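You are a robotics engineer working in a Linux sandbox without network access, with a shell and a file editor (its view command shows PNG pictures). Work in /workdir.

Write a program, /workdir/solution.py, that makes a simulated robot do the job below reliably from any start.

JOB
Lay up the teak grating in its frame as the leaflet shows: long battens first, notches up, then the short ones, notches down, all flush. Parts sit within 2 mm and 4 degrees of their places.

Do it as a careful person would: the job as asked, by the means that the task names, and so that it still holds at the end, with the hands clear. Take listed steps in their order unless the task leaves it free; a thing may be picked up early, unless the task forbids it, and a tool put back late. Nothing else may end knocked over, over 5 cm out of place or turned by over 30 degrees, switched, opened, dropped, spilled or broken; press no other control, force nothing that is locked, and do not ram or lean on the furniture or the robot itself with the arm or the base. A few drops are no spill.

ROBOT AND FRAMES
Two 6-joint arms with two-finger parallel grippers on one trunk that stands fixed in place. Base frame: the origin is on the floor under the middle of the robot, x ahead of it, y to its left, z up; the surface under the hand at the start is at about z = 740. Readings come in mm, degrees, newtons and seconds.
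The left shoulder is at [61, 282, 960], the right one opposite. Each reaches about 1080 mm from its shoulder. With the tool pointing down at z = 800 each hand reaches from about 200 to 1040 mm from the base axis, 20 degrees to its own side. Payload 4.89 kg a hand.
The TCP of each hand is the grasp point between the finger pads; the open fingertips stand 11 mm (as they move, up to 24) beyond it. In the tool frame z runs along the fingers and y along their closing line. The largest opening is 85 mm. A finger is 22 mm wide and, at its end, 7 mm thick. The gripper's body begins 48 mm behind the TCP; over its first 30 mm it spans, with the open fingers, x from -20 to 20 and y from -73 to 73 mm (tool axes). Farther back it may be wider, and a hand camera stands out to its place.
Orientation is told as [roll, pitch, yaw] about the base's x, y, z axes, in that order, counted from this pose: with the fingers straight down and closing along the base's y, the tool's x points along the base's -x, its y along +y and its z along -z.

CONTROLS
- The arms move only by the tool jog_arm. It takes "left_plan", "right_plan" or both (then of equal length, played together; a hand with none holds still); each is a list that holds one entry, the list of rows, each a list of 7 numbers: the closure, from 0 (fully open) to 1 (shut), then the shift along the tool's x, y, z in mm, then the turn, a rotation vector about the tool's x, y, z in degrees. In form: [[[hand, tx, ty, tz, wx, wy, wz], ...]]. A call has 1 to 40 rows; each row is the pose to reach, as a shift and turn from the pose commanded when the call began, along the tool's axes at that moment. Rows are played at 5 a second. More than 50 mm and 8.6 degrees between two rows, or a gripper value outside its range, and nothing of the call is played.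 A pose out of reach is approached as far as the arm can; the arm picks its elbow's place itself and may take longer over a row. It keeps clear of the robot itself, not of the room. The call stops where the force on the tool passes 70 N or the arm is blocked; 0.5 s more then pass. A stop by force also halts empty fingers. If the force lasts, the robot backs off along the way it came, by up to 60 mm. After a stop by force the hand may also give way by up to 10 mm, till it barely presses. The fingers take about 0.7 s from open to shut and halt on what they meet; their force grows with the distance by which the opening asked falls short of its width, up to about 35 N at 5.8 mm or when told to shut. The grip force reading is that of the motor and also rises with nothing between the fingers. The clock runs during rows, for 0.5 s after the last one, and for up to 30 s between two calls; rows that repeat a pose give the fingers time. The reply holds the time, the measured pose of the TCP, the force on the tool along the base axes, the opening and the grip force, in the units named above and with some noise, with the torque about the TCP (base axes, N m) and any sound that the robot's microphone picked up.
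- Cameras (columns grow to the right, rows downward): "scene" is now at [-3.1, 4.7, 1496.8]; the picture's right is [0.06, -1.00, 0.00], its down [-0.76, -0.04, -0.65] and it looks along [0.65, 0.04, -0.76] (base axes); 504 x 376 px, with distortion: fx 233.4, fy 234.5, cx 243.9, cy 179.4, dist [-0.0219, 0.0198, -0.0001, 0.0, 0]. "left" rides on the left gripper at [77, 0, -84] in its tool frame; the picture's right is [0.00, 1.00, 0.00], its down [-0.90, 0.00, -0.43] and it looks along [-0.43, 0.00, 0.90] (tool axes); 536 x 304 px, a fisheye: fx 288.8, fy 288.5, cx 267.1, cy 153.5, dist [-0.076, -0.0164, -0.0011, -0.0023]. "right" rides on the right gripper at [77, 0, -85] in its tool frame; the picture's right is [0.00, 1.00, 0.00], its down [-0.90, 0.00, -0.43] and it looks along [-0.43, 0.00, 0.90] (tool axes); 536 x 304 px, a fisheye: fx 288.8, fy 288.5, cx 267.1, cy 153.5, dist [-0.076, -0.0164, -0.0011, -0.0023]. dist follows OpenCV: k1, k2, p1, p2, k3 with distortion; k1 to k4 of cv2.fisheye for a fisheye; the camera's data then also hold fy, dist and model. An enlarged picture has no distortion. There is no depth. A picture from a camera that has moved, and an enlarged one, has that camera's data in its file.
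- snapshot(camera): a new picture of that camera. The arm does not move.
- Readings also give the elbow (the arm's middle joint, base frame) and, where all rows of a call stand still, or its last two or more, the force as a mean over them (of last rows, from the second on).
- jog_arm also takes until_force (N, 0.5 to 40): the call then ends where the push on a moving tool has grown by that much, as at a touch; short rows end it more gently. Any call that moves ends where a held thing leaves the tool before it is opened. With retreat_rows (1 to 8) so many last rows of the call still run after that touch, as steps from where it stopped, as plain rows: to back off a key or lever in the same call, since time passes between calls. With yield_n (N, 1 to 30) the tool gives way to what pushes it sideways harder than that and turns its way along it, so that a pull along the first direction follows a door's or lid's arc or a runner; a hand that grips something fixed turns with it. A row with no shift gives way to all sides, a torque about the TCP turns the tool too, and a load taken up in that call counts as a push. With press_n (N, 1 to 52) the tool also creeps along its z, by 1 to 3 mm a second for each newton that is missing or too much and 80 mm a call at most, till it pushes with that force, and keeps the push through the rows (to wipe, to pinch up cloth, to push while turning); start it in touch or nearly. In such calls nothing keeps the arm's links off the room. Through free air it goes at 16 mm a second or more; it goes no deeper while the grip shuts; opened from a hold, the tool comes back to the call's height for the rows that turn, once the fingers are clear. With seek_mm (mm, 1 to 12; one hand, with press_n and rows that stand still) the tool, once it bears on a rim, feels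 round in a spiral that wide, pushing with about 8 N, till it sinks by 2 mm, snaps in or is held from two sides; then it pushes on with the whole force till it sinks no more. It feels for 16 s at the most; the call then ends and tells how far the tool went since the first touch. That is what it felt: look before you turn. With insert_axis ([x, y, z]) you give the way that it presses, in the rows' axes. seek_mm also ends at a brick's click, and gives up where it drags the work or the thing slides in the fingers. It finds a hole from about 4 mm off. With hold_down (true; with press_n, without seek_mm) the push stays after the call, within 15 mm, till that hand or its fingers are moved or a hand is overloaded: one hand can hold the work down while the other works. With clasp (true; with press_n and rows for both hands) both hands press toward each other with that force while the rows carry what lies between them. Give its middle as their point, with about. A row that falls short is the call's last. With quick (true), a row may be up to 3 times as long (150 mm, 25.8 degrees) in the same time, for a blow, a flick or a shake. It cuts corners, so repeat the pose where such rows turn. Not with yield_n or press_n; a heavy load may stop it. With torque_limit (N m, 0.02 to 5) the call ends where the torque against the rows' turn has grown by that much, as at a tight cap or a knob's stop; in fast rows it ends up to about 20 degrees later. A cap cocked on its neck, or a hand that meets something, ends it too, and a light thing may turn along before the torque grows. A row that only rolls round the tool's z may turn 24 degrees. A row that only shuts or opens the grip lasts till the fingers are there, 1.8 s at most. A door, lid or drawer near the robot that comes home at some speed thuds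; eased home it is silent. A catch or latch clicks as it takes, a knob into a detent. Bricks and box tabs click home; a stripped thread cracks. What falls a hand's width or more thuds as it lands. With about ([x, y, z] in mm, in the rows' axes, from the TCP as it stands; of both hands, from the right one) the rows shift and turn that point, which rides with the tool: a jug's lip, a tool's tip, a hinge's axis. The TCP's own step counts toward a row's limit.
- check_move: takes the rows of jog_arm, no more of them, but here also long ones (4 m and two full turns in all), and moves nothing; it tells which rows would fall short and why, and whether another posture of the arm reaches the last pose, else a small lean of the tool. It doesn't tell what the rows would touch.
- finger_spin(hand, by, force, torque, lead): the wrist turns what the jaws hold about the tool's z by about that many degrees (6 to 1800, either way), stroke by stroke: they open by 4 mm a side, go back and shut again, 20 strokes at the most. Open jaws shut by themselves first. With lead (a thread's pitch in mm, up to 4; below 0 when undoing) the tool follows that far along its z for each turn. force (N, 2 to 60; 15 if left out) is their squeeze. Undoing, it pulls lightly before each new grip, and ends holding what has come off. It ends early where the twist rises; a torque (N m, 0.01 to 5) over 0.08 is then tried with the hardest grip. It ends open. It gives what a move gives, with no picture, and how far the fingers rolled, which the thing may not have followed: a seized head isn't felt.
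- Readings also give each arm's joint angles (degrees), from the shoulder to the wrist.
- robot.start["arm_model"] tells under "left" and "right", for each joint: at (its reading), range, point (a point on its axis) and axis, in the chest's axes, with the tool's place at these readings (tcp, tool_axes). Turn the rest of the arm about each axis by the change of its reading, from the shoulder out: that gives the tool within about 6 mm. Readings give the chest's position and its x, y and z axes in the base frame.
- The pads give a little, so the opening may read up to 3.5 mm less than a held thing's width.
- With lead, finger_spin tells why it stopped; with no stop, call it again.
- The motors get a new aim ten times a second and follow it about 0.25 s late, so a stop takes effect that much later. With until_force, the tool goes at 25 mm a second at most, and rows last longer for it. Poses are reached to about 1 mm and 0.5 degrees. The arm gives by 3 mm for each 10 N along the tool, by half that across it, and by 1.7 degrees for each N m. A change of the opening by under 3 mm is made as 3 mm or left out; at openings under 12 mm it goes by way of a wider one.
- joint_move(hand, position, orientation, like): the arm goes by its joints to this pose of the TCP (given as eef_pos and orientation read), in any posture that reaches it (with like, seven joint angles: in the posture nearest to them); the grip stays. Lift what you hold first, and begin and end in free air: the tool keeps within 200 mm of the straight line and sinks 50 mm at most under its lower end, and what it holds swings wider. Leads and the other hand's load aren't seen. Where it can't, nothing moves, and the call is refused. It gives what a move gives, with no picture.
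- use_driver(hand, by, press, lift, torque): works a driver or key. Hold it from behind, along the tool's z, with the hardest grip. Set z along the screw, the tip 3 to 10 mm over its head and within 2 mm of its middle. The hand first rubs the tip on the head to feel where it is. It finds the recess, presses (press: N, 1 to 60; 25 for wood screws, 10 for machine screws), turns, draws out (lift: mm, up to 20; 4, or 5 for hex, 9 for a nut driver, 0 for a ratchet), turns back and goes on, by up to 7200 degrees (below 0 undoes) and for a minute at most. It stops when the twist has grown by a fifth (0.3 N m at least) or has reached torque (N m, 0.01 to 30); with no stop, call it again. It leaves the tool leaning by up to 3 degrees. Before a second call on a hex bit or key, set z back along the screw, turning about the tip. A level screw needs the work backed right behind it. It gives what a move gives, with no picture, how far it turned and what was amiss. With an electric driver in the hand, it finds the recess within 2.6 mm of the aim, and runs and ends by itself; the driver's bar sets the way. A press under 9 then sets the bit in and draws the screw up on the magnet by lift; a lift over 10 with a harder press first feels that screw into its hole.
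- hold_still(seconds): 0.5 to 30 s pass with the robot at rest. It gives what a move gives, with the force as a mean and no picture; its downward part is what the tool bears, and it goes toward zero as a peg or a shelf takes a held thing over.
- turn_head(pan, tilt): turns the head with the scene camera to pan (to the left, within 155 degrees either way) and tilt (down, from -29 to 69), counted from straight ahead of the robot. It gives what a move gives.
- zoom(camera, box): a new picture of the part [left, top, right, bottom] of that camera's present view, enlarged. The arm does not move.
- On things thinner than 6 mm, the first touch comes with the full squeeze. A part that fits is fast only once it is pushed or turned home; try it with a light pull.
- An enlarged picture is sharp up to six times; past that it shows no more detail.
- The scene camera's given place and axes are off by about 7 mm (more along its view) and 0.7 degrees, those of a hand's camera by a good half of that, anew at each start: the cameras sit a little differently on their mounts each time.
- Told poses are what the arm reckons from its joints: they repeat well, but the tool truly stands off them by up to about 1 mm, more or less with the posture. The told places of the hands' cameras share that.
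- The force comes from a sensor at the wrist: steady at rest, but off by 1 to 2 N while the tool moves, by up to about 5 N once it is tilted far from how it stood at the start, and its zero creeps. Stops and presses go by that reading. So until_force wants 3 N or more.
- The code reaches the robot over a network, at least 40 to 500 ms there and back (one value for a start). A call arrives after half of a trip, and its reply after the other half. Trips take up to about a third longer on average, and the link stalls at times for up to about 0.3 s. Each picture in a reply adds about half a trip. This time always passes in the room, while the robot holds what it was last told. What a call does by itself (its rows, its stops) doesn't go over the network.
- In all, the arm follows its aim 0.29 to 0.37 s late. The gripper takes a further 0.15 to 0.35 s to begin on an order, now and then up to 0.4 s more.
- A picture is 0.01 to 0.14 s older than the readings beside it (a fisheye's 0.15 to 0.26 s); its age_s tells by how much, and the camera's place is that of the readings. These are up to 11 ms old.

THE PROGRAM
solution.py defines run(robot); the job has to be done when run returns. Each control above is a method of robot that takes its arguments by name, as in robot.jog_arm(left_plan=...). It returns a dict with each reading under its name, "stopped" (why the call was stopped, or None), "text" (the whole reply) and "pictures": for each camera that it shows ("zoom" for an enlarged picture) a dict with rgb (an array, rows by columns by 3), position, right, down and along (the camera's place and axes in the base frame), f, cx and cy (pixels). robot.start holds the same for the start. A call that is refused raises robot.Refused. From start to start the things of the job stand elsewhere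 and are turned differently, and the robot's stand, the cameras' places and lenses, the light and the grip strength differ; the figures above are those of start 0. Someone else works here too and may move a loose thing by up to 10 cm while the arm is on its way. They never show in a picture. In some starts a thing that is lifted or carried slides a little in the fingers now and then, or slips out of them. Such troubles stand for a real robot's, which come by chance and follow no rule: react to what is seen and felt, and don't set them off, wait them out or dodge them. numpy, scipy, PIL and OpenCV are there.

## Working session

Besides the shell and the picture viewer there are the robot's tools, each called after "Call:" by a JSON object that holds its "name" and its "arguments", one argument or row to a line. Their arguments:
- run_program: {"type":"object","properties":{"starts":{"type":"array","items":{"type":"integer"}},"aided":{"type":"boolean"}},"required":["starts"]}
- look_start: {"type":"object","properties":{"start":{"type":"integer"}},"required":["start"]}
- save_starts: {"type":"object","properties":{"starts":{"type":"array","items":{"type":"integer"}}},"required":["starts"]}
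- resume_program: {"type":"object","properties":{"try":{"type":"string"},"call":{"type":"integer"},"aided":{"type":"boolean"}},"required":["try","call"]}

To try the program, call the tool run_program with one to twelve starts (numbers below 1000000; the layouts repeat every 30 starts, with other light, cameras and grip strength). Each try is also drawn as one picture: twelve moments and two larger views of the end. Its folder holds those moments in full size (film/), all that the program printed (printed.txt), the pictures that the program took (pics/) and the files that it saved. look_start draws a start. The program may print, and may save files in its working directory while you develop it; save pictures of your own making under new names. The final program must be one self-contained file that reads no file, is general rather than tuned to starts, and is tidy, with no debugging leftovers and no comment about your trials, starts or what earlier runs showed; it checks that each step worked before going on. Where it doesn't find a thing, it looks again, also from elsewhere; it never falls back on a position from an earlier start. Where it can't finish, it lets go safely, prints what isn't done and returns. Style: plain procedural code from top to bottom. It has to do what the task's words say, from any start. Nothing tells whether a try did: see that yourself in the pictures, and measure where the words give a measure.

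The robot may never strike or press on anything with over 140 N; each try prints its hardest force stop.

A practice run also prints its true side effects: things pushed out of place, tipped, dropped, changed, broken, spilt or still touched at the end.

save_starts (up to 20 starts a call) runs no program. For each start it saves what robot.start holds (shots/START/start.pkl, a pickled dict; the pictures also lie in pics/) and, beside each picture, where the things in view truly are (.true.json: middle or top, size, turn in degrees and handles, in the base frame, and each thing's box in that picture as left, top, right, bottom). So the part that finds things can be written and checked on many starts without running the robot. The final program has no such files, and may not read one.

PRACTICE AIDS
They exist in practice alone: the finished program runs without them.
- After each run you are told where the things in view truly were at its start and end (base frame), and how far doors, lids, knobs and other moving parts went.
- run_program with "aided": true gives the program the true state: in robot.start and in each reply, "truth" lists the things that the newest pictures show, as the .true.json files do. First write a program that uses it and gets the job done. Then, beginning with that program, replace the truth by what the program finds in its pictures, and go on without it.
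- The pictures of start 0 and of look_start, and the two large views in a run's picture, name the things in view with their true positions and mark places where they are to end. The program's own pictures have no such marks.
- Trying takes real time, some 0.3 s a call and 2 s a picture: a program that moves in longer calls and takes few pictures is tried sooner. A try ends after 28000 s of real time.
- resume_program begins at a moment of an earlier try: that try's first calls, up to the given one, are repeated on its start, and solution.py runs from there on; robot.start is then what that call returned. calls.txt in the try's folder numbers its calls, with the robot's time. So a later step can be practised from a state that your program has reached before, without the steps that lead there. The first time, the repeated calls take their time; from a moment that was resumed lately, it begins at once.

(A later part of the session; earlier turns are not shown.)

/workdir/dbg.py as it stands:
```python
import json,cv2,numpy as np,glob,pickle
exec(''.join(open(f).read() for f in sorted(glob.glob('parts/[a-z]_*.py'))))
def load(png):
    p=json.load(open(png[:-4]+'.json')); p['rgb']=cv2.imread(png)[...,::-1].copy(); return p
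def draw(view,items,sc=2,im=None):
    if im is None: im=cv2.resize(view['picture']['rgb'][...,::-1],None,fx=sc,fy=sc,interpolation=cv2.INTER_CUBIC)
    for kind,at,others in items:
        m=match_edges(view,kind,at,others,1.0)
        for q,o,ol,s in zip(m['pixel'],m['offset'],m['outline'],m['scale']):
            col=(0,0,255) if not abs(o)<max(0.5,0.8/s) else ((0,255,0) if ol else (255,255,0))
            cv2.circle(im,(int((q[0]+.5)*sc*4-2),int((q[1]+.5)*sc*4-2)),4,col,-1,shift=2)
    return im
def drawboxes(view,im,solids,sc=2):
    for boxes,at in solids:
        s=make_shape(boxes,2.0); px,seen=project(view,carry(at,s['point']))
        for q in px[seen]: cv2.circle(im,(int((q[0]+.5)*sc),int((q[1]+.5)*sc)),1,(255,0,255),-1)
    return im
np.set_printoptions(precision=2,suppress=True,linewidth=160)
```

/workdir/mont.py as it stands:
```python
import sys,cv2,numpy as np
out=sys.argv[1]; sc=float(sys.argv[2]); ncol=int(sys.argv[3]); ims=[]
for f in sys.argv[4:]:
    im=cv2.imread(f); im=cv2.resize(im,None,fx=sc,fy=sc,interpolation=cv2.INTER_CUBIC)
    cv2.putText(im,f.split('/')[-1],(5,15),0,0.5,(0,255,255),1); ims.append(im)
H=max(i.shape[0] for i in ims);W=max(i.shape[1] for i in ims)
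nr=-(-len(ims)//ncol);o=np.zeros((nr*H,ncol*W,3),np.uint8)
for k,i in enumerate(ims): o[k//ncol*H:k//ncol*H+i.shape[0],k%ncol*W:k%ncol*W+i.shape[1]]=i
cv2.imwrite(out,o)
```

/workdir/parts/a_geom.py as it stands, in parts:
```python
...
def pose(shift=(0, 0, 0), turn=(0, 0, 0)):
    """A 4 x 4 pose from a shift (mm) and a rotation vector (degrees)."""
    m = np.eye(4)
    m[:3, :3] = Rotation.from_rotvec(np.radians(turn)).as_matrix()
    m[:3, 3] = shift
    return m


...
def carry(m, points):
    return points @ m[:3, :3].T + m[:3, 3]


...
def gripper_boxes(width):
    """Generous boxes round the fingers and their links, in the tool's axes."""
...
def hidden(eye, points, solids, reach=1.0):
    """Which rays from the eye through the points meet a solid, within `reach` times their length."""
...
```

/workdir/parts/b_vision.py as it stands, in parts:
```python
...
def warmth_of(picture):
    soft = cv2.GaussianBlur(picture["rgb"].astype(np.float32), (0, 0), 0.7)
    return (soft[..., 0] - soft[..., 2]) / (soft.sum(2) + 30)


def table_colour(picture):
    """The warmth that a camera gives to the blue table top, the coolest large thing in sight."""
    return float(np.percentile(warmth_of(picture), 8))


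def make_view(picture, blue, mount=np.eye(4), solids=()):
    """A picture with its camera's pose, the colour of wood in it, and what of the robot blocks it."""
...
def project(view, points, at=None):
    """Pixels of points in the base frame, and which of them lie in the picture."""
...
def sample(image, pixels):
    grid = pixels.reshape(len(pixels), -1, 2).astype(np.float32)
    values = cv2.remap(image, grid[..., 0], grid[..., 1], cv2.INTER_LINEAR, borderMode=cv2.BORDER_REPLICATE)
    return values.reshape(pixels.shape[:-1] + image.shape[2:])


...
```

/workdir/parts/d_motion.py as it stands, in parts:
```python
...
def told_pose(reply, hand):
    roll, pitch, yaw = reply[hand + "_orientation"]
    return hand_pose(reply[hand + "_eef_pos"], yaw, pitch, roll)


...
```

```bash
cd /workdir && ls runs/009_start43/pics/*.png | tail -32 | xargs -n1 basename | tr '\n' ' '; echo; ls runs/009_start46/pics/*right.png | xargs -n1 basename | tr '\n' ' '; echo; ls runs/009_start50/pics/*left.png | xargs -n1 basename | tr '\n' ' '; echo; grep -v "frame_in\|^  far\|^  near\|wiggle\|^chest\|^head\|press\|in hand" runs/009_start46/printed.txt | cut -c1-170 | tail -n +7 | head -30
```

```text
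157_right.png 172_right.png 182_right.png 184_right.png 187_right.png 194_right.png 209_right.png 217_right.png 233_right.png 236_right.png 238_right.png 240_right.png 242_right.png 250_right.png 261_right.png 272_right.png 282_right.png 305_right.png 307_right.png 310_right.png 312_right.png 314_right.png 316_right.png 318_right.png 320_right.png 322_right.png 324_right.png 327_right.png 329_right.png 331_right.png 333_right.png 335_right.png 
000_right.png 003_right.png 010_right.png 012_right.png 015_right.png 017_right.png 145_right.png 148_right.png 150_right.png 158_right.png 174_right.png 181_right.png 189_right.png 191_right.png 194_right.png 201_right.png 218_right.png 226_right.png 234_right.png 236_right.png 238_right.png 245_right.png 260_right.png 262_right.png 264_right.png 266_right.png 268_right.png 276_right.png 293_right.png 295_right.png 297_right.png 299_right.png 302_right.png 304_right.png 321_right.png 323_right.png 325_right.png 327_right.png 329_right.png 331_right.png 348_right.png 350_right.png 353_right.png 355_right.png 357_right.png 359_right.png 376_right.png 378_right.png 380_right.png 382_right.png 384_right.png 386_right.png 388_right.png 390_right.png 392_right.png 
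000_left.png 021_left.png 027_left.png 030_left.png 032_left.png 034_left.png 037_left.png 039_left.png 042_left.png 044_left.png 047_left.png 050_left.png 052_left.png 055_left.png 058_left.png 066_left.png 083_left.png 091_left.png 109_left.png 111_left.png 113_left.png 116_left.png 125_left.png 140_left.png 143_left.png 145_left.png 147_left.png 150_left.png 152_left.png 154_left.png 156_left.png 159_left.png 161_left.png 163_left.png 165_left.png 168_left.png 
 survey left 0 [('long', 513, 407, 92), ('long', 657, 534, 75), ('long', 588, 410, 88)]
 survey left 1 [('long', 657, 534, 75), ('long', 458, 465, 82), ('long', 512, 406, 92), ('long', 587, 410, 88)]
long left 60 seen [513.19 406.46] -88.5 from guess [-0.28  0.83  0.01] q 0.96 end 0.28 0.06 True offset 60
long left 104 seen [587.47 409.12] -91.7 from guess [0.58 0.74 0.02] q 0.95 end 0.3 0.07 True offset 60
long left 148 seen [457.76 465.49] -98.5 from guess [-0.36  0.13 -0.07] q 0.99 end 0.31 0.06 True offset 60
long left 193 seen [657.04 533.92] -105.2 from guess [ 0.36 -0.17  0.15] q 0.94 end 0.31 0.07 True offset 60
 survey right 0 [('short', 534, -391, 47)]
 survey right 1 [('short', 533, -392, 47), ('short', 484, -222, 7), ('short', 585, -172, -2)]
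short right 248 seen [ 585.3  -170.56] -1.6 from guess [0.62 1.13 0.01] q 0.94 end 0.28 0.11 True offset 40
   !! right 278 [462.7  90.3 782.4] [ 0.1 -0.  -6.3  0.  -0.  -0. ] 22.0 
   !! right 279 [462.6  89.3 806.1] [ 1.01  0.11  5.3   0.   -0.   -0.  ] 22.0 
short right 294 seen [ 484.44 -220.99] 7.5 from guess [ 0.63  0.69 -0.04] q 0.97 end 0.27 0.1 True offset 40
   !! right 314 [ 445.1 -226.1  773.3] [-0.33  0.03 -1.4   0.1  -0.1  -0.35] 16.0 stopped in row 13 (right hand): the force on the tool changed by as much as was asked; t
 survey right 0 [('short', 534, -391, 47)]
 survey right 1 [('short', 534, -392, 47), ('short', 485, -222, 7)]
short right 328 seen [ 484.65 -221.5 ] 7.4 from guess [-0.34  0.54 -0.12] q 0.98 end 0.27 0.07 True offset 40
   !! right 361 [502.7  90.  788.6] [-0.   0.  -6.3  0.  -0.1  0. ] 22.0 
   !! right 362 [502.5  89.5 805.3] [ 0.56  0.22  6.09 -0.    0.5  -0.  ] 22.0 
short right 378 seen [ 534.97 -389.81] 47.3 from guess [ 2.11  0.4  -0.01] q 0.97 end 0.27 0.12 True offset 40
 survey right 0 [('short', 536, -391, 47)]
 survey right 1 [('short', 534, -393, 47)]
short right 414 seen [ 535.96 -390.53] 46.9 from guess [2.54 0.23 0.03] q 0.98 end 0.27 0.12 True offset 40
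 survey right 0 []
 survey right 1 []
 survey right 2 []
 survey right 3 [('short', 534, -274, 2)]
short right 471 seen [ 534.08 -273.19] 2.0 from guess [0.03 0.55 0.01] q 0.98 end 0.28 0.08 True offset 40
   !! right 508 [584.6  89.3 788.7] [ 0.1 -0.1 -6.3 -0.  -0.   0. ] 21.6 
   !! right 509 [582.9  88.8 804.2] [ 0.57  1.74  7.19 -0.5   0.5  -0.  ] 22.0 
 survey right 0 []
```

```bash
cd /workdir && P=runs/009_start46/pics; Q=runs/009_start43/pics; python mont.py view/m1.png 1 3 $P/145_right.png $P/148_right.png $P/181_right.png $P/293_right.png $P/295_right.png $P/297_right.png $Q/182_right.png $Q/184_right.png $Q/250_right.png $Q/305_right.png $Q/307_right.png runs/009_start50/pics/109_left.png
```

```text
(no output)
```

View /workdir/view/m1.png

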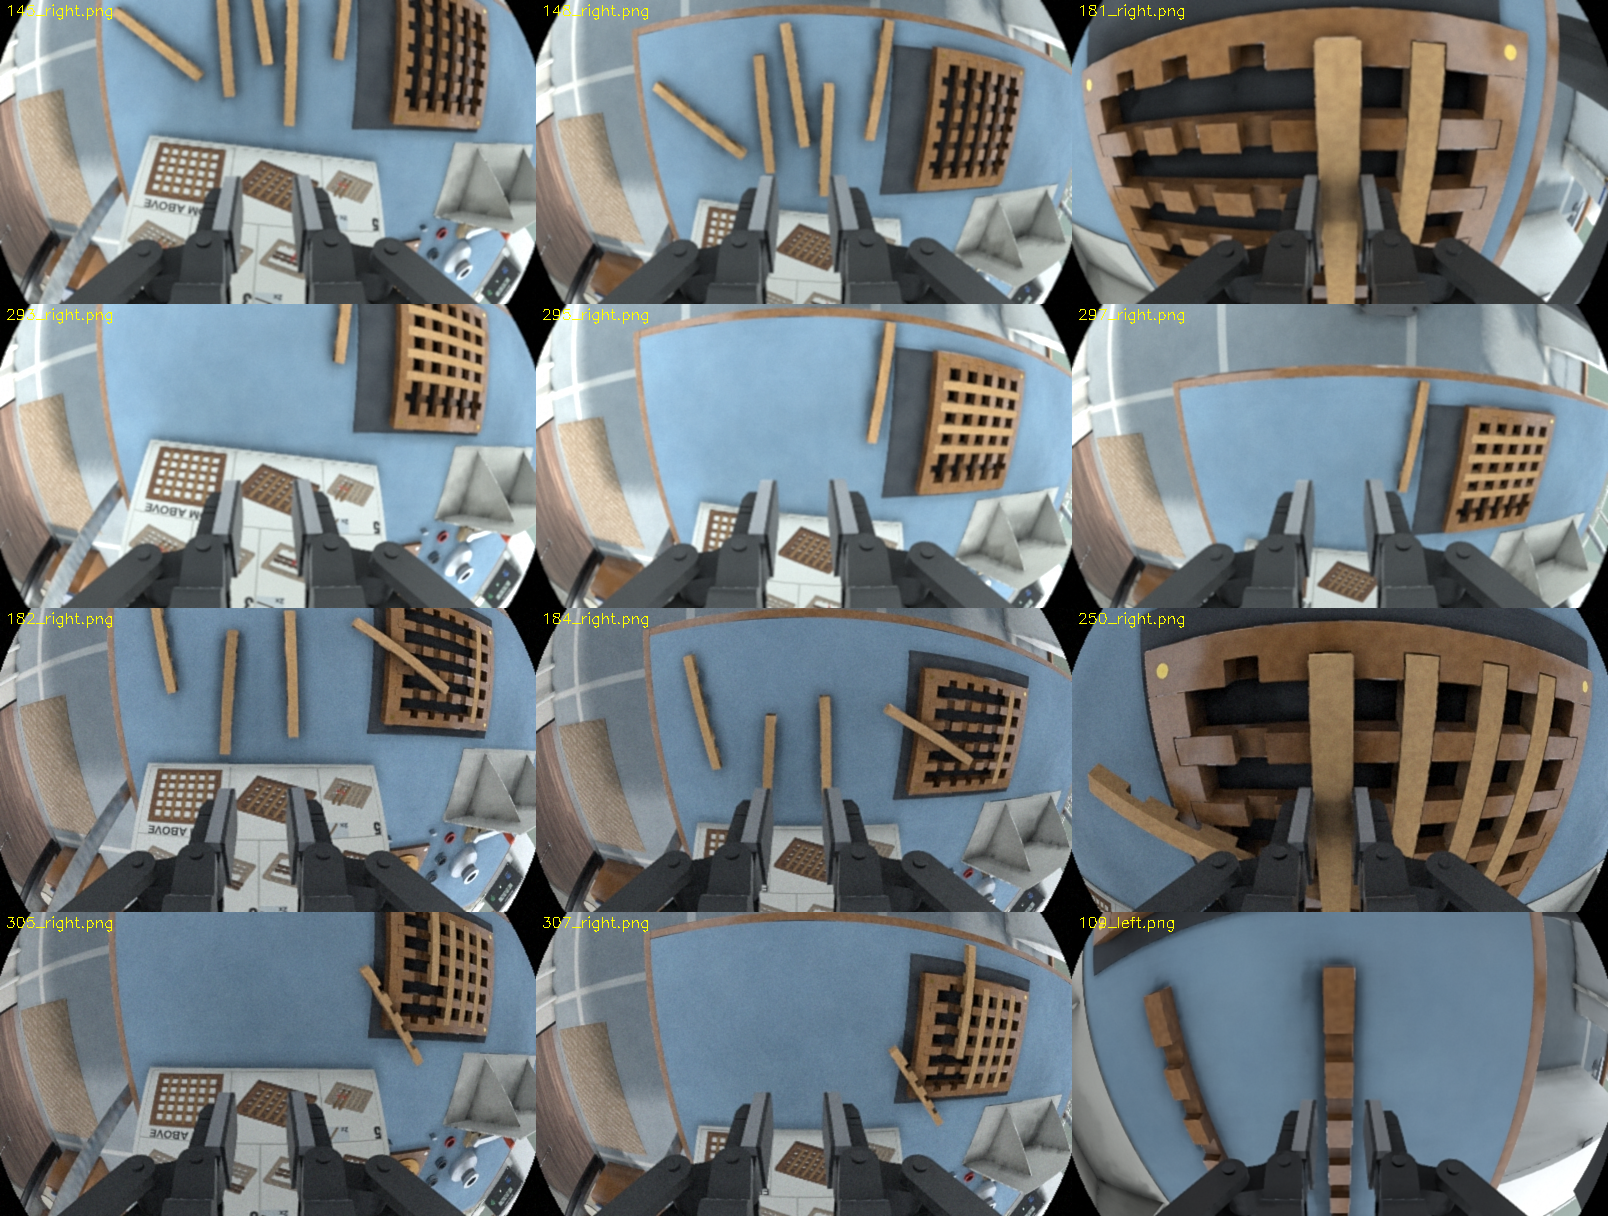

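```bash
cd /workdir && cat > t6.py <<'E'
exec(open('dbg.py').read())
def hue(p):
    s=cv2.GaussianBlur(p['rgb'].astype(np.float32),(0,0),1.0)
    return s
for s in range(0,30,2):
    T=json.load(open(f'shots/{s}/pics/000_scene.true.json'))['things']
    S=pickle.load(open(f'shots/{s}/start.pkl','rb'))
    F=[t for t in T if 'frame' in t['name']][0]
    line=[]
    for h in ('left','right'):
        P=S['pictures'][h]
        v=make_view(P,table_colour(P),solids=[(gripper_boxes(85),told_pose(S,h))])
        c=hue(P)
        w=warmth_of(P); tb=np.median(c[w<table_colour(P)+0.01],0); g=np.array([0.62,0.8,1.0])/tb; c=c*g/g.mean()
        H=((c[...,1]-c[...,2])/np.maximum(c[...,0]-c[...,2],5)).astype(np.float32)
        def st(p):
            px,seen=project(v,p); seen&=~hidden(v['at'][:3,3],p,v['solids'])
            if seen.sum()<3: return '-'
            ok=sample(v['warmth'],px[seen])>0.22
            if ok.sum()<5: return '-'
            return np.percentile(sample(H,px[seen])[ok],[5,50,95])
        k='long' if h=='left' else 'short'
        wd=[carry(pose(t['centre'],(0,0,t['yaw'])),np.array([[x,y,4] for x in np.linspace(-90,90,20) for y in (-3,3)])) for t in T if t['name'].startswith(k)]
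        fr=carry(pose(F['centre'],(0,0,F['yaw'])),np.array([[x,y,11] for x in np.linspace(-125,125,20) for y in (-110,110)]+[[x,y,11] for y in np.linspace(-105,105,20) for x in (-130,130)]))
        line+=[k,st(np.vstack(wd)),'frame',st(fr)]
    print(s,*line,tb/tb[2])
ims=[]
for f in ['009_start43/pics/184_right','009_start43/pics/307_right','009_start46/pics/295_right','009_start46/pics/181_right','009_start52/pics/000_left','009_start53/pics/000_right']:
    P=load(f'runs/{f}.png'); c=hue(P); w=warmth_of(P); b=table_colour(P); tb=np.median(c[w<b+0.01],0); g=np.array([0.62,0.8,1.0])/tb; c=c*g/g.mean()
    H=(c[...,1]-c[...,2])/np.maximum(c[...,0]-c[...,2],5)
    im=cv2.applyColorMap(np.clip((H-0.3)/0.5*255,0,255).astype(np.uint8),cv2.COLORMAP_JET); im[w-b<0.18]=0
    ims.append(im)
cv2.imwrite('view/m1.png',np.vstack([np.hstack(ims[:3]),np.hstack(ims[3:])]))
E
python t6.py
```

```text
0 long [0.33 0.43 0.47] frame [0.34 0.44 0.5 ] short [0.5  0.54 0.56] frame [0.4  0.45 0.56] [0.68 0.85 1.  ]
2 long [0.35 0.43 0.47] frame [0.4  0.45 0.48] short [0.52 0.55 0.57] frame [0.31 0.44 0.47] [0.74 0.89 1.  ]
4 long [0.35 0.44 0.48] frame [0.37 0.44 0.56] short [0.53 0.56 0.59] frame [0.45 0.49 0.59] [0.75 0.9  1.  ]
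6 long [0.36 0.43 0.46] frame [0.32 0.43 0.47] short [0.5  0.53 0.55] frame [0.33 0.44 0.53] [0.61 0.83 1.  ]
8 long [0.33 0.42 0.47] frame [0.28 0.44 0.53] short [0.52 0.55 0.57] frame [0.37 0.46 0.48] [0.77 0.88 1.  ]
10 long [0.32 0.41 0.45] frame [0.29 0.43 0.52] short [0.47 0.52 0.54] frame [0.31 0.41 0.5 ] [0.64 0.83 1.  ]
12 long [0.36 0.43 0.46] frame [0.31 0.43 0.5 ] short [0.5  0.54 0.56] frame [0.35 0.44 0.57] [0.69 0.86 1.  ]
14 long [0.35 0.44 0.47] frame [0.4  0.47 0.6 ] short [0.52 0.56 0.58] frame [0.39 0.47 0.52] [0.78 0.91 1.  ]
16 long [0.34 0.43 0.47] frame [0.3  0.43 0.53] short [0.51 0.55 0.58] frame [0.43 0.47 0.51] [0.69 0.85 1.  ]
18 long [0.29 0.4  0.46] frame [0.29 0.43 0.54] short [0.52 0.54 0.56] frame [0.38 0.46 0.49] [0.68 0.85 1.  ]
20 long [0.28 0.4  0.45] frame [0.3  0.42 0.46] short [0.46 0.52 0.55] frame [0.38 0.44 0.49] [0.66 0.85 1.  ]
22 long [0.38 0.43 0.47] frame [0.32 0.44 0.48] short [0.5  0.54 0.58] frame [0.43 0.47 0.52] [0.75 0.9  1.  ]
24 long [0.34 0.44 0.48] frame [0.38 0.43 0.51] short [0.49 0.55 0.57] frame [0.4  0.45 0.48] [0.79 0.92 1.  ]
26 long [0.39 0.45 0.48] frame [0.37 0.48 0.57] short [0.48 0.55 0.57] frame [0.43 0.47 0.5 ] [0.69 0.84 1.  ]
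28 long [0.35 0.42 0.47] frame [0.34 0.41 0.46] short [0.51 0.55 0.57] frame [0.36 0.45 0.49] [0.64 0.81 1.  ]
```

View /workdir/view/m1.png

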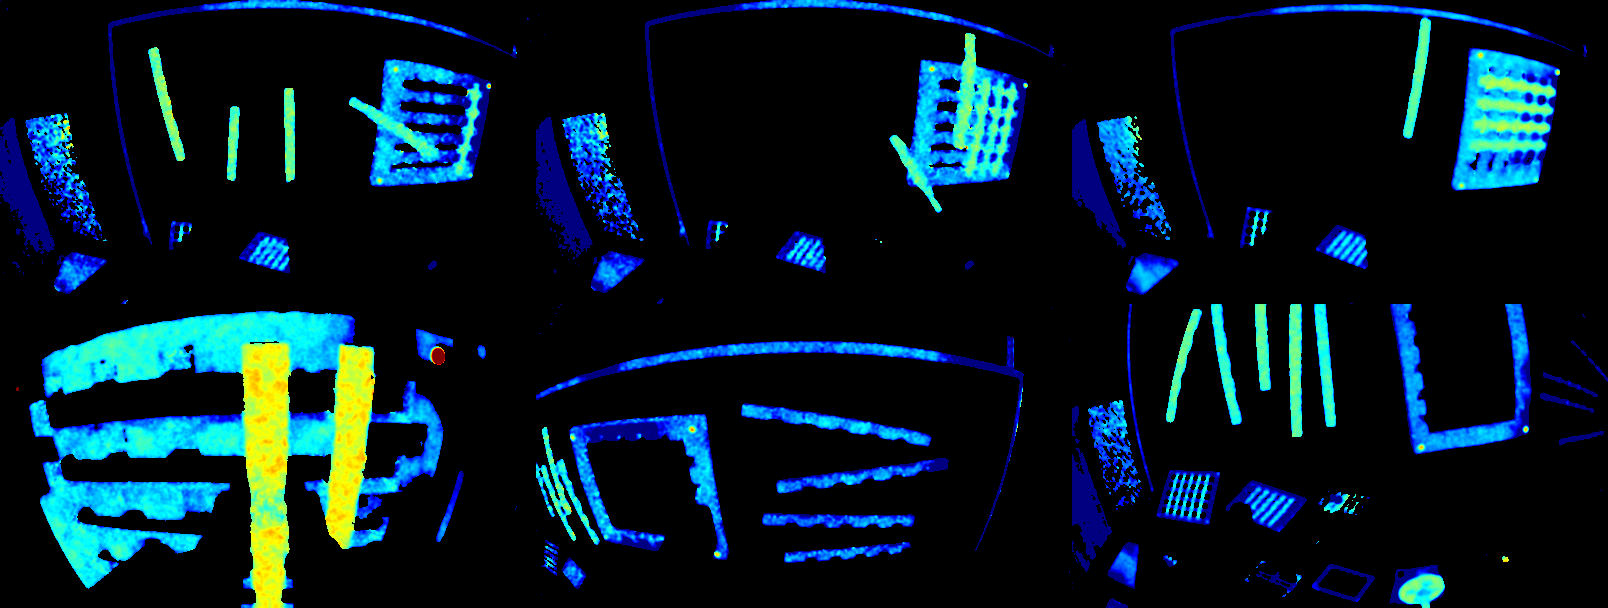

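```bash
cd /workdir && ls && wc -l parts/* && cat build.py && cat parts/a_geom.py parts/b_vision.py
```

```text
build.py
common.py
dbg.py
exp1.py
exp2.py
geo.py
layouts.txt
log004.pkl
mont.py
parts
pics
runs
shots
solution.py
start0
t1.py
t2.py
t3.py
t4.py
t5.py
t6.py
view
  173 parts/a_geom.py
  130 parts/b_vision.py
  111 parts/c_find.py
  164 parts/d_motion.py
  250 parts/e_job.py
  828 total
import glob,sys,re
src=''.join(open(f).read() for f in sorted(glob.glob('parts/[a-z]_*.py')))
if len(sys.argv)>1 and sys.argv[1]=='final':
    src=''.join(l for l in src.splitlines(True) if not l.rstrip().endswith('#D'))
    src=re.sub(r'\n\n\n+(    )',r'\n\n\1',src)
elif len(sys.argv)>1:
    src+=open(sys.argv[1]).read()
open('solution.py','w').write(src)
compile(src,'solution.py','exec')
print(len(src.splitlines()),'lines')
import cv2
import numpy as np
from scipy.ndimage import gaussian_filter1d
from scipy.optimize import least_squares
from scipy.spatial.transform import Rotation

# Measures of the parts, in mm.
SIDE = 16.0
LENGTH = {"long": 248.0, "short": 208.0}
LANES = {"long": (-60.0, -20.0, 20.0, 60.0), "short": (-80.0, -40.0, 0.0, 40.0, 80.0)}
NOTCH = 16.5
FRAME_HALF = (138.0, 118.0)
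RAIL = 26.0
FRAME_HEIGHT = 22.0
POCKET = 12.5
MAT = 3.0
TABLE = 740.0

# The plan in which parts are searched for: mm a cell, and cells from its middle to its edge.
GRID = 3.0
PLAN = 150

# Measures of the gripper, in mm.
OPENING = 85.0
FINGER_TIP = 24.0
GIVE = 0.45
HAND_DOWN = np.diag([-1.0, 1.0, -1.0])
SIDE_OF = {"left": 1.0, "right": -1.0}
OTHER = {"left": "right", "right": "left"}

# How battens are held, in mm: the opening before the grip, how far from the middle, and how deep.
STRADDLE = 22.0
OFFSETS = {"long": (60.0, 100.0, 20.0), "short": (40.0, 80.0, 20.0)}
DEPTH = {"long": 13.0, "short": 7.5}


# ---------------------------------------------------------------- poses

def pose(shift=(0, 0, 0), turn=(0, 0, 0)):
    """A 4 x 4 pose from a shift (mm) and a rotation vector (degrees)."""
    m = np.eye(4)
    m[:3, :3] = Rotation.from_rotvec(np.radians(turn)).as_matrix()
    m[:3, 3] = shift
    return m


def parts_of(m):
    """Shift and rotation vector of a pose, as six numbers."""
    return np.r_[m[:3, 3], np.degrees(Rotation.from_matrix(m[:3, :3]).as_rotvec())]


def inverse(m):
    return np.linalg.inv(m)


def carry(m, points):
    return points @ m[:3, :3].T + m[:3, 3]


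def heading(m):
    return np.degrees(np.arctan2(m[1, 0], m[0, 0]))


def wrap(angle, period=360.0):
    return (angle + period / 2) % period - period / 2


def raised(m, height):
    return pose((0, 0, height)) @ m


def flat(m, height):
    """The same place and heading, level at this height."""
    return pose((m[0, 3], m[1, 3], height), (0, 0, heading(m)))


def facing(m, yaw):
    """A part's pose, or the same end for end, whichever heads nearer to this yaw."""
    return m if abs(wrap(heading(m) - yaw)) <= 90 else m @ pose(turn=(0, 0, 180))


def hand_pose(position, yaw=0.0, pitch=0.0, roll=0.0):
    m = pose(position)
    m[:3, :3] = Rotation.from_euler("xyz", [roll, pitch, yaw], degrees=True).as_matrix() @ HAND_DOWN
    return m


# ---------------------------------------------------------------- shapes

def lands(half, notches):
    """The stretches of a bar that are left between its notches."""
    cuts = [-half] + [c + s * NOTCH / 2 for c in notches for s in (-1, 1)] + [half]
    return list(zip(cuts[::2], cuts[1::2]))


def batten_boxes(kind):
    """A batten about its middle, x along it, lying the way up that it is laid."""
    half, h = LENGTH[kind] / 2, SIDE / 2
    back, teeth = ((-h, 0), (0, h)) if kind == "long" else ((0, h), (-h, 0))
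    notches = LANES["short" if kind == "long" else "long"]
    boxes = [[(-half, -h, back[0]), (half, h, back[1])]]
    boxes += [[(a, -h, teeth[0]), (b, h, teeth[1])] for a, b in lands(half, notches)]
    return np.array(boxes, float)


def frame_boxes():
    """The frame about the middle of its top face, x along the long battens."""
    boxes = []
    for axis, kind in enumerate(("long", "short")):
        outer, reach = FRAME_HALF[axis], FRAME_HALF[1 - axis]
        inner = outer - RAIL
        pieces = [((inner + POCKET, outer), (-reach, reach), (-FRAME_HEIGHT, 0)),
                  ((inner, inner + POCKET), (-reach, reach), (-FRAME_HEIGHT, -SIDE))]
        pieces += [((inner, inner + POCKET), span, (-SIDE, 0)) for span in lands(reach, LANES[kind])]
        for across, along, up in pieces:
            for side in (across, (-across[1], -across[0])):
                boxes.append(np.array([side, along, up] if axis == 0 else [along, side, up]).T)
    return np.array(boxes, float)


def gripper_boxes(width):
    """Generous boxes round the fingers and their links, in the tool's axes."""
    tip = FINGER_TIP - 13.0 * (width / OPENING) ** 3
    boxes = []
    for x, y, z in (((-13, 13), (width / 2, width / 2 + 11), (-60, tip + 2)),
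                    ((-17, 17), (width / 2, width / 2 + 24), (-60, tip - 18)),
                    ((-23, 23), (width / 2 - 3, 78), (-90, tip - 33))):
        boxes += [np.array([x, y, z]).T, np.array([x, (-y[1], -y[0]), z]).T]
    return np.array(boxes, float)


def inside(boxes, points):
    return ((points[:, None] >= boxes[:, 0]) & (points[:, None] <= boxes[:, 1])).all(2).any(1)


def make_shape(boxes, step):
    """Boxes, and points along the outer edges of their union with the two faces that meet there."""
    rows, axes = [], np.eye(3)
    for box in boxes:
        for k in range(3):
            i, j = (k + 1) % 3, (k + 2) % 3
            size = box[1, k] - box[0, k]
            for along in np.linspace(box[0, k] + 2, box[1, k] - 2, max(2, int(round(size / step)))):
                for a in (0, 1):
                    for b in (0, 1):
                        point = axes[k] * along + axes[i] * box[a, i] + axes[j] * box[b, j]
                        rows.append([point, axes[k], axes[i] * (2 * a - 1), axes[j] * (2 * b - 1)])
    point, tangent, one, two = np.array(rows).transpose(1, 0, 2)
    keep = np.ones(len(point), bool)
    for a, b in ((1, 1), (1, -1), (-1, 1)):
        keep &= ~inside(boxes, point + 0.1 * (a * one + b * two))
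    return {"boxes": boxes, "point": point[keep], "tangent": tangent[keep], "one": one[keep], "two": two[keep]}


SHAPES = {"frame": make_shape(frame_boxes(), 4.0),
          "long": make_shape(batten_boxes("long"), 3.0),
          "short": make_shape(batten_boxes("short"), 3.0)}


def hidden(eye, points, solids, reach=1.0):
    """Which rays from the eye through the points meet a solid, within `reach` times their length."""
    hit = np.zeros(len(points), bool)
    for boxes, at in solids:
        back = inverse(at)
        start = carry(back, eye)
        ray = carry(back, points) - start
        ray[np.abs(ray) < 1e-9] = 1e-9
        for low, high in boxes:
            a, b = (low - start) / ray, (high - start) / ray
            enter, leave = np.minimum(a, b).max(1), np.maximum(a, b).min(1)
            hit |= (enter <= leave) & (enter < reach) & (leave > 0)
    return hit


# ---------------------------------------------------------------- pictures

def warmth_of(picture):
    soft = cv2.GaussianBlur(picture["rgb"].astype(np.float32), (0, 0), 0.7)
    return (soft[..., 0] - soft[..., 2]) / (soft.sum(2) + 30)


def table_colour(picture):
    """The warmth that a camera gives to the blue table top, the coolest large thing in sight."""
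    return float(np.percentile(warmth_of(picture), 8))


def make_view(picture, blue, mount=np.eye(4), solids=()):
    """A picture with its camera's pose, the colour of wood in it, and what of the robot blocks it."""
    told = pose(picture["position"])
    u, _, v = np.linalg.svd(np.array([picture["right"], picture["down"], picture["along"]]).T)
    told[:3, :3] = u @ v
    warmth = warmth_of(picture) - blue
    return {"picture": picture, "told": told, "at": told @ mount, "rgb": picture["rgb"].astype(np.float32),
            "solids": list(solids), "warmth": warmth, "wood": np.clip((warmth - 0.13) / 0.08, 0, 1)}


def project(view, points, at=None):
    """Pixels of points in the base frame, and which of them lie in the picture."""
    picture = view["picture"]
    c = carry(inverse(view["at"] if at is None else at), points)
    depth = np.maximum(c[:, 2], 1e-3)
    xy = c[:, :2] / depth[:, None]
    r = np.maximum(np.hypot(*xy.T), 1e-9)
    k = picture.get("dist")
    if picture.get("model") == "fisheye":
        t = np.arctan(r)
        xy = xy * (t * (1 + k[0] * t ** 2 + k[1] * t ** 4 + k[2] * t ** 6 + k[3] * t ** 8) / r)[:, None]
    elif k is not None:
        xy = xy * (1 + k[0] * r ** 2 + k[1] * r ** 4)[:, None]
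    pixels = xy * (picture["f"], picture.get("fy", picture["f"])) + (picture["cx"] - 0.5, picture["cy"] - 0.5)
    height, width = view["wood"].shape
    seen = (c[:, 2] > 10) & (r < 1.65) & ((pixels > 2) & (pixels < (width - 3, height - 3))).all(1)
    return pixels, seen


def sample(image, pixels):
    grid = pixels.reshape(len(pixels), -1, 2).astype(np.float32)
    values = cv2.remap(image, grid[..., 0], grid[..., 1], cv2.INTER_LINEAR, borderMode=cv2.BORDER_REPLICATE)
    return values.reshape(pixels.shape[:-1] + image.shape[2:])


def visible_edges(view, kind, at, others):
    """The edge points of a part that a view shows; those against a background without wood are its outline."""
    shape, eye = SHAPES[kind], view["at"][:3, 3]
    points = carry(at, shape["point"])
    one, two = shape["one"] @ at[:3, :3].T, shape["two"] @ at[:3, :3].T
    sight = eye - points
    sight /= np.linalg.norm(sight, axis=1)[:, None]
    facing = np.c_[(one * sight).sum(1), (two * sight).sum(1)]
    pixels, seen = project(view, points)
    crease = facing.min(1) > 0
    index = np.flatnonzero(seen & (facing.max(1) > 0) & ~(crease & (facing.min(1) < 0.15)))
    wood = [(shape["boxes"], at)] + list(others)
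    lifted = (points + 0.05 * (one + two))[index]
    index = index[~hidden(eye, lifted, wood + view["solids"])]
    points, pixels, sight = points[index], pixels[index], sight[index]
    tangent = shape["tangent"][index] @ at[:3, :3].T
    out = np.cross(tangent, sight)
    out *= (np.sign((out * (one + two)[index]).sum(1)) / np.maximum(np.linalg.norm(out, axis=1), 1e-6))[:, None]
    along = project(view, points + tangent)[0] - pixels
    normal = along[:, ::-1] * (-1, 1) / np.maximum(np.hypot(*along.T), 1e-6)[:, None]
    scale = ((project(view, points + out)[0] - pixels) * normal).sum(1)
    outline = ~crease[index] & ~hidden(eye, points + 1.5 * out, wood + view["solids"], 5.0)
    return {"local": shape["point"][index], "pixel": pixels, "along": along, "outline": outline,
            "normal": normal * np.sign(scale)[:, None], "scale": np.maximum(np.abs(scale), 1e-3)}


def match_edges(view, kind, at, others, reach):
    """For each visible edge point, the likeliest edge in the picture within `reach` mm of it (nan: none)."""
    edges = visible_edges(view, kind, at, others)
    if reach > 2:
        edges = {key: value[edges["outline"]] for key, value in edges.items()}
    count = len(edges["pixel"])
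    if count == 0:
        return dict(edges, found=edges["pixel"], offset=np.zeros(0))
    span = np.maximum(reach * edges["scale"], 1.5)[:, None]
    steps = np.arange(-np.ceil(span.max()) - 3, np.ceil(span.max()) + 3.1, 0.5)
    grid = (edges["pixel"][:, None, None] + steps[:, None, None] * edges["normal"][:, None, None]
            + np.linspace(-1, 1, 3)[:, None] * edges["along"][:, None, None])
    slope = 2 * gaussian_filter1d(sample(view["rgb"], grid).mean(2), 1.4, axis=1, order=1)
    strength = np.where(edges["outline"][:, None], slope[..., 2] - slope[..., 0], np.linalg.norm(slope, axis=2))
    peak = (strength >= np.roll(strength, 1, 1)) & (strength > np.roll(strength, -1, 1))
    peak &= (np.abs(steps) <= span) & (strength > 4)
    cooling = -gaussian_filter1d(sample(view["warmth"], grid).mean(2), 2.0, axis=1, order=1)
    peak &= ~edges["outline"][:, None] | (cooling > 0.004)
    merit = np.where(peak, np.sqrt(np.abs(strength)) * np.exp(-(steps / span) ** 2), 0)
    rows, best = np.arange(count), merit.argmax(1).clip(1, len(steps) - 2)
    a, b, c = (strength[rows, best + d] for d in (-1, 0, 1))
    shift = steps[best] + 0.25 * (a - c) / np.minimum(a - 2 * b + c, -1e-6)
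    shift[merit.max(1) == 0] = np.nan
    return dict(edges, found=edges["pixel"] + shift[:, None] * edges["normal"], offset=shift / edges["scale"])


def edge_errors(view, match, at, camera=None):
    """How far, in pixels, the matched edges lie from those of the part at this pose."""
    pixels = project(view, carry(at, match["local"]), camera)[0]
    return np.nan_to_num(((pixels - match["found"]) * match["normal"]).sum(1))


def agreement(match):
    """The share of a part's visible edge points that the picture bears out."""
    near = np.abs(match["offset"]) < np.maximum(0.5, 0.8 / match["scale"])
    return near.sum() / max(len(near), 20)


def fit_pose(view, kind, guess, slack, others=(), reaches=(8, 5, 3, 1.6, 1.0)):
    """Fit a part to a view. `slack` tells how far it may lie from the guess in each of its six freedoms."""
    slack, x = np.array(slack, float), np.zeros(6)
    for reach in reaches:
        match = match_edges(view, kind, guess @ pose(x[:3], x[3:]), others, reach)
        if np.isfinite(match["offset"]).sum() < 8:
            continue
        spread = np.maximum(0.25 * reach * match["scale"], 0.4)
        for _ in range(5):
            tries = [x] + list(x + 0.01 * np.eye(6))
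            errors = np.array([edge_errors(view, match, guess @ pose(t[:3], t[3:])) for t in tries]) / spread
            slope = (errors[1:] - errors[0]).T / 0.01
            weight = 0.3 / (1 + errors[0] ** 2) ** 2 if reach < 2 else 0.3 / (1 + errors[0] ** 2)
            x = x - np.linalg.solve(slope.T @ (weight[:, None] * slope) + np.diag(slack ** -2.0),
                                    slope.T @ (weight * errors[0]) + x / slack ** 2)
    at = guess @ pose(x[:3], x[3:])
    return at, agreement(match_edges(view, kind, at, others, 1.0))
```

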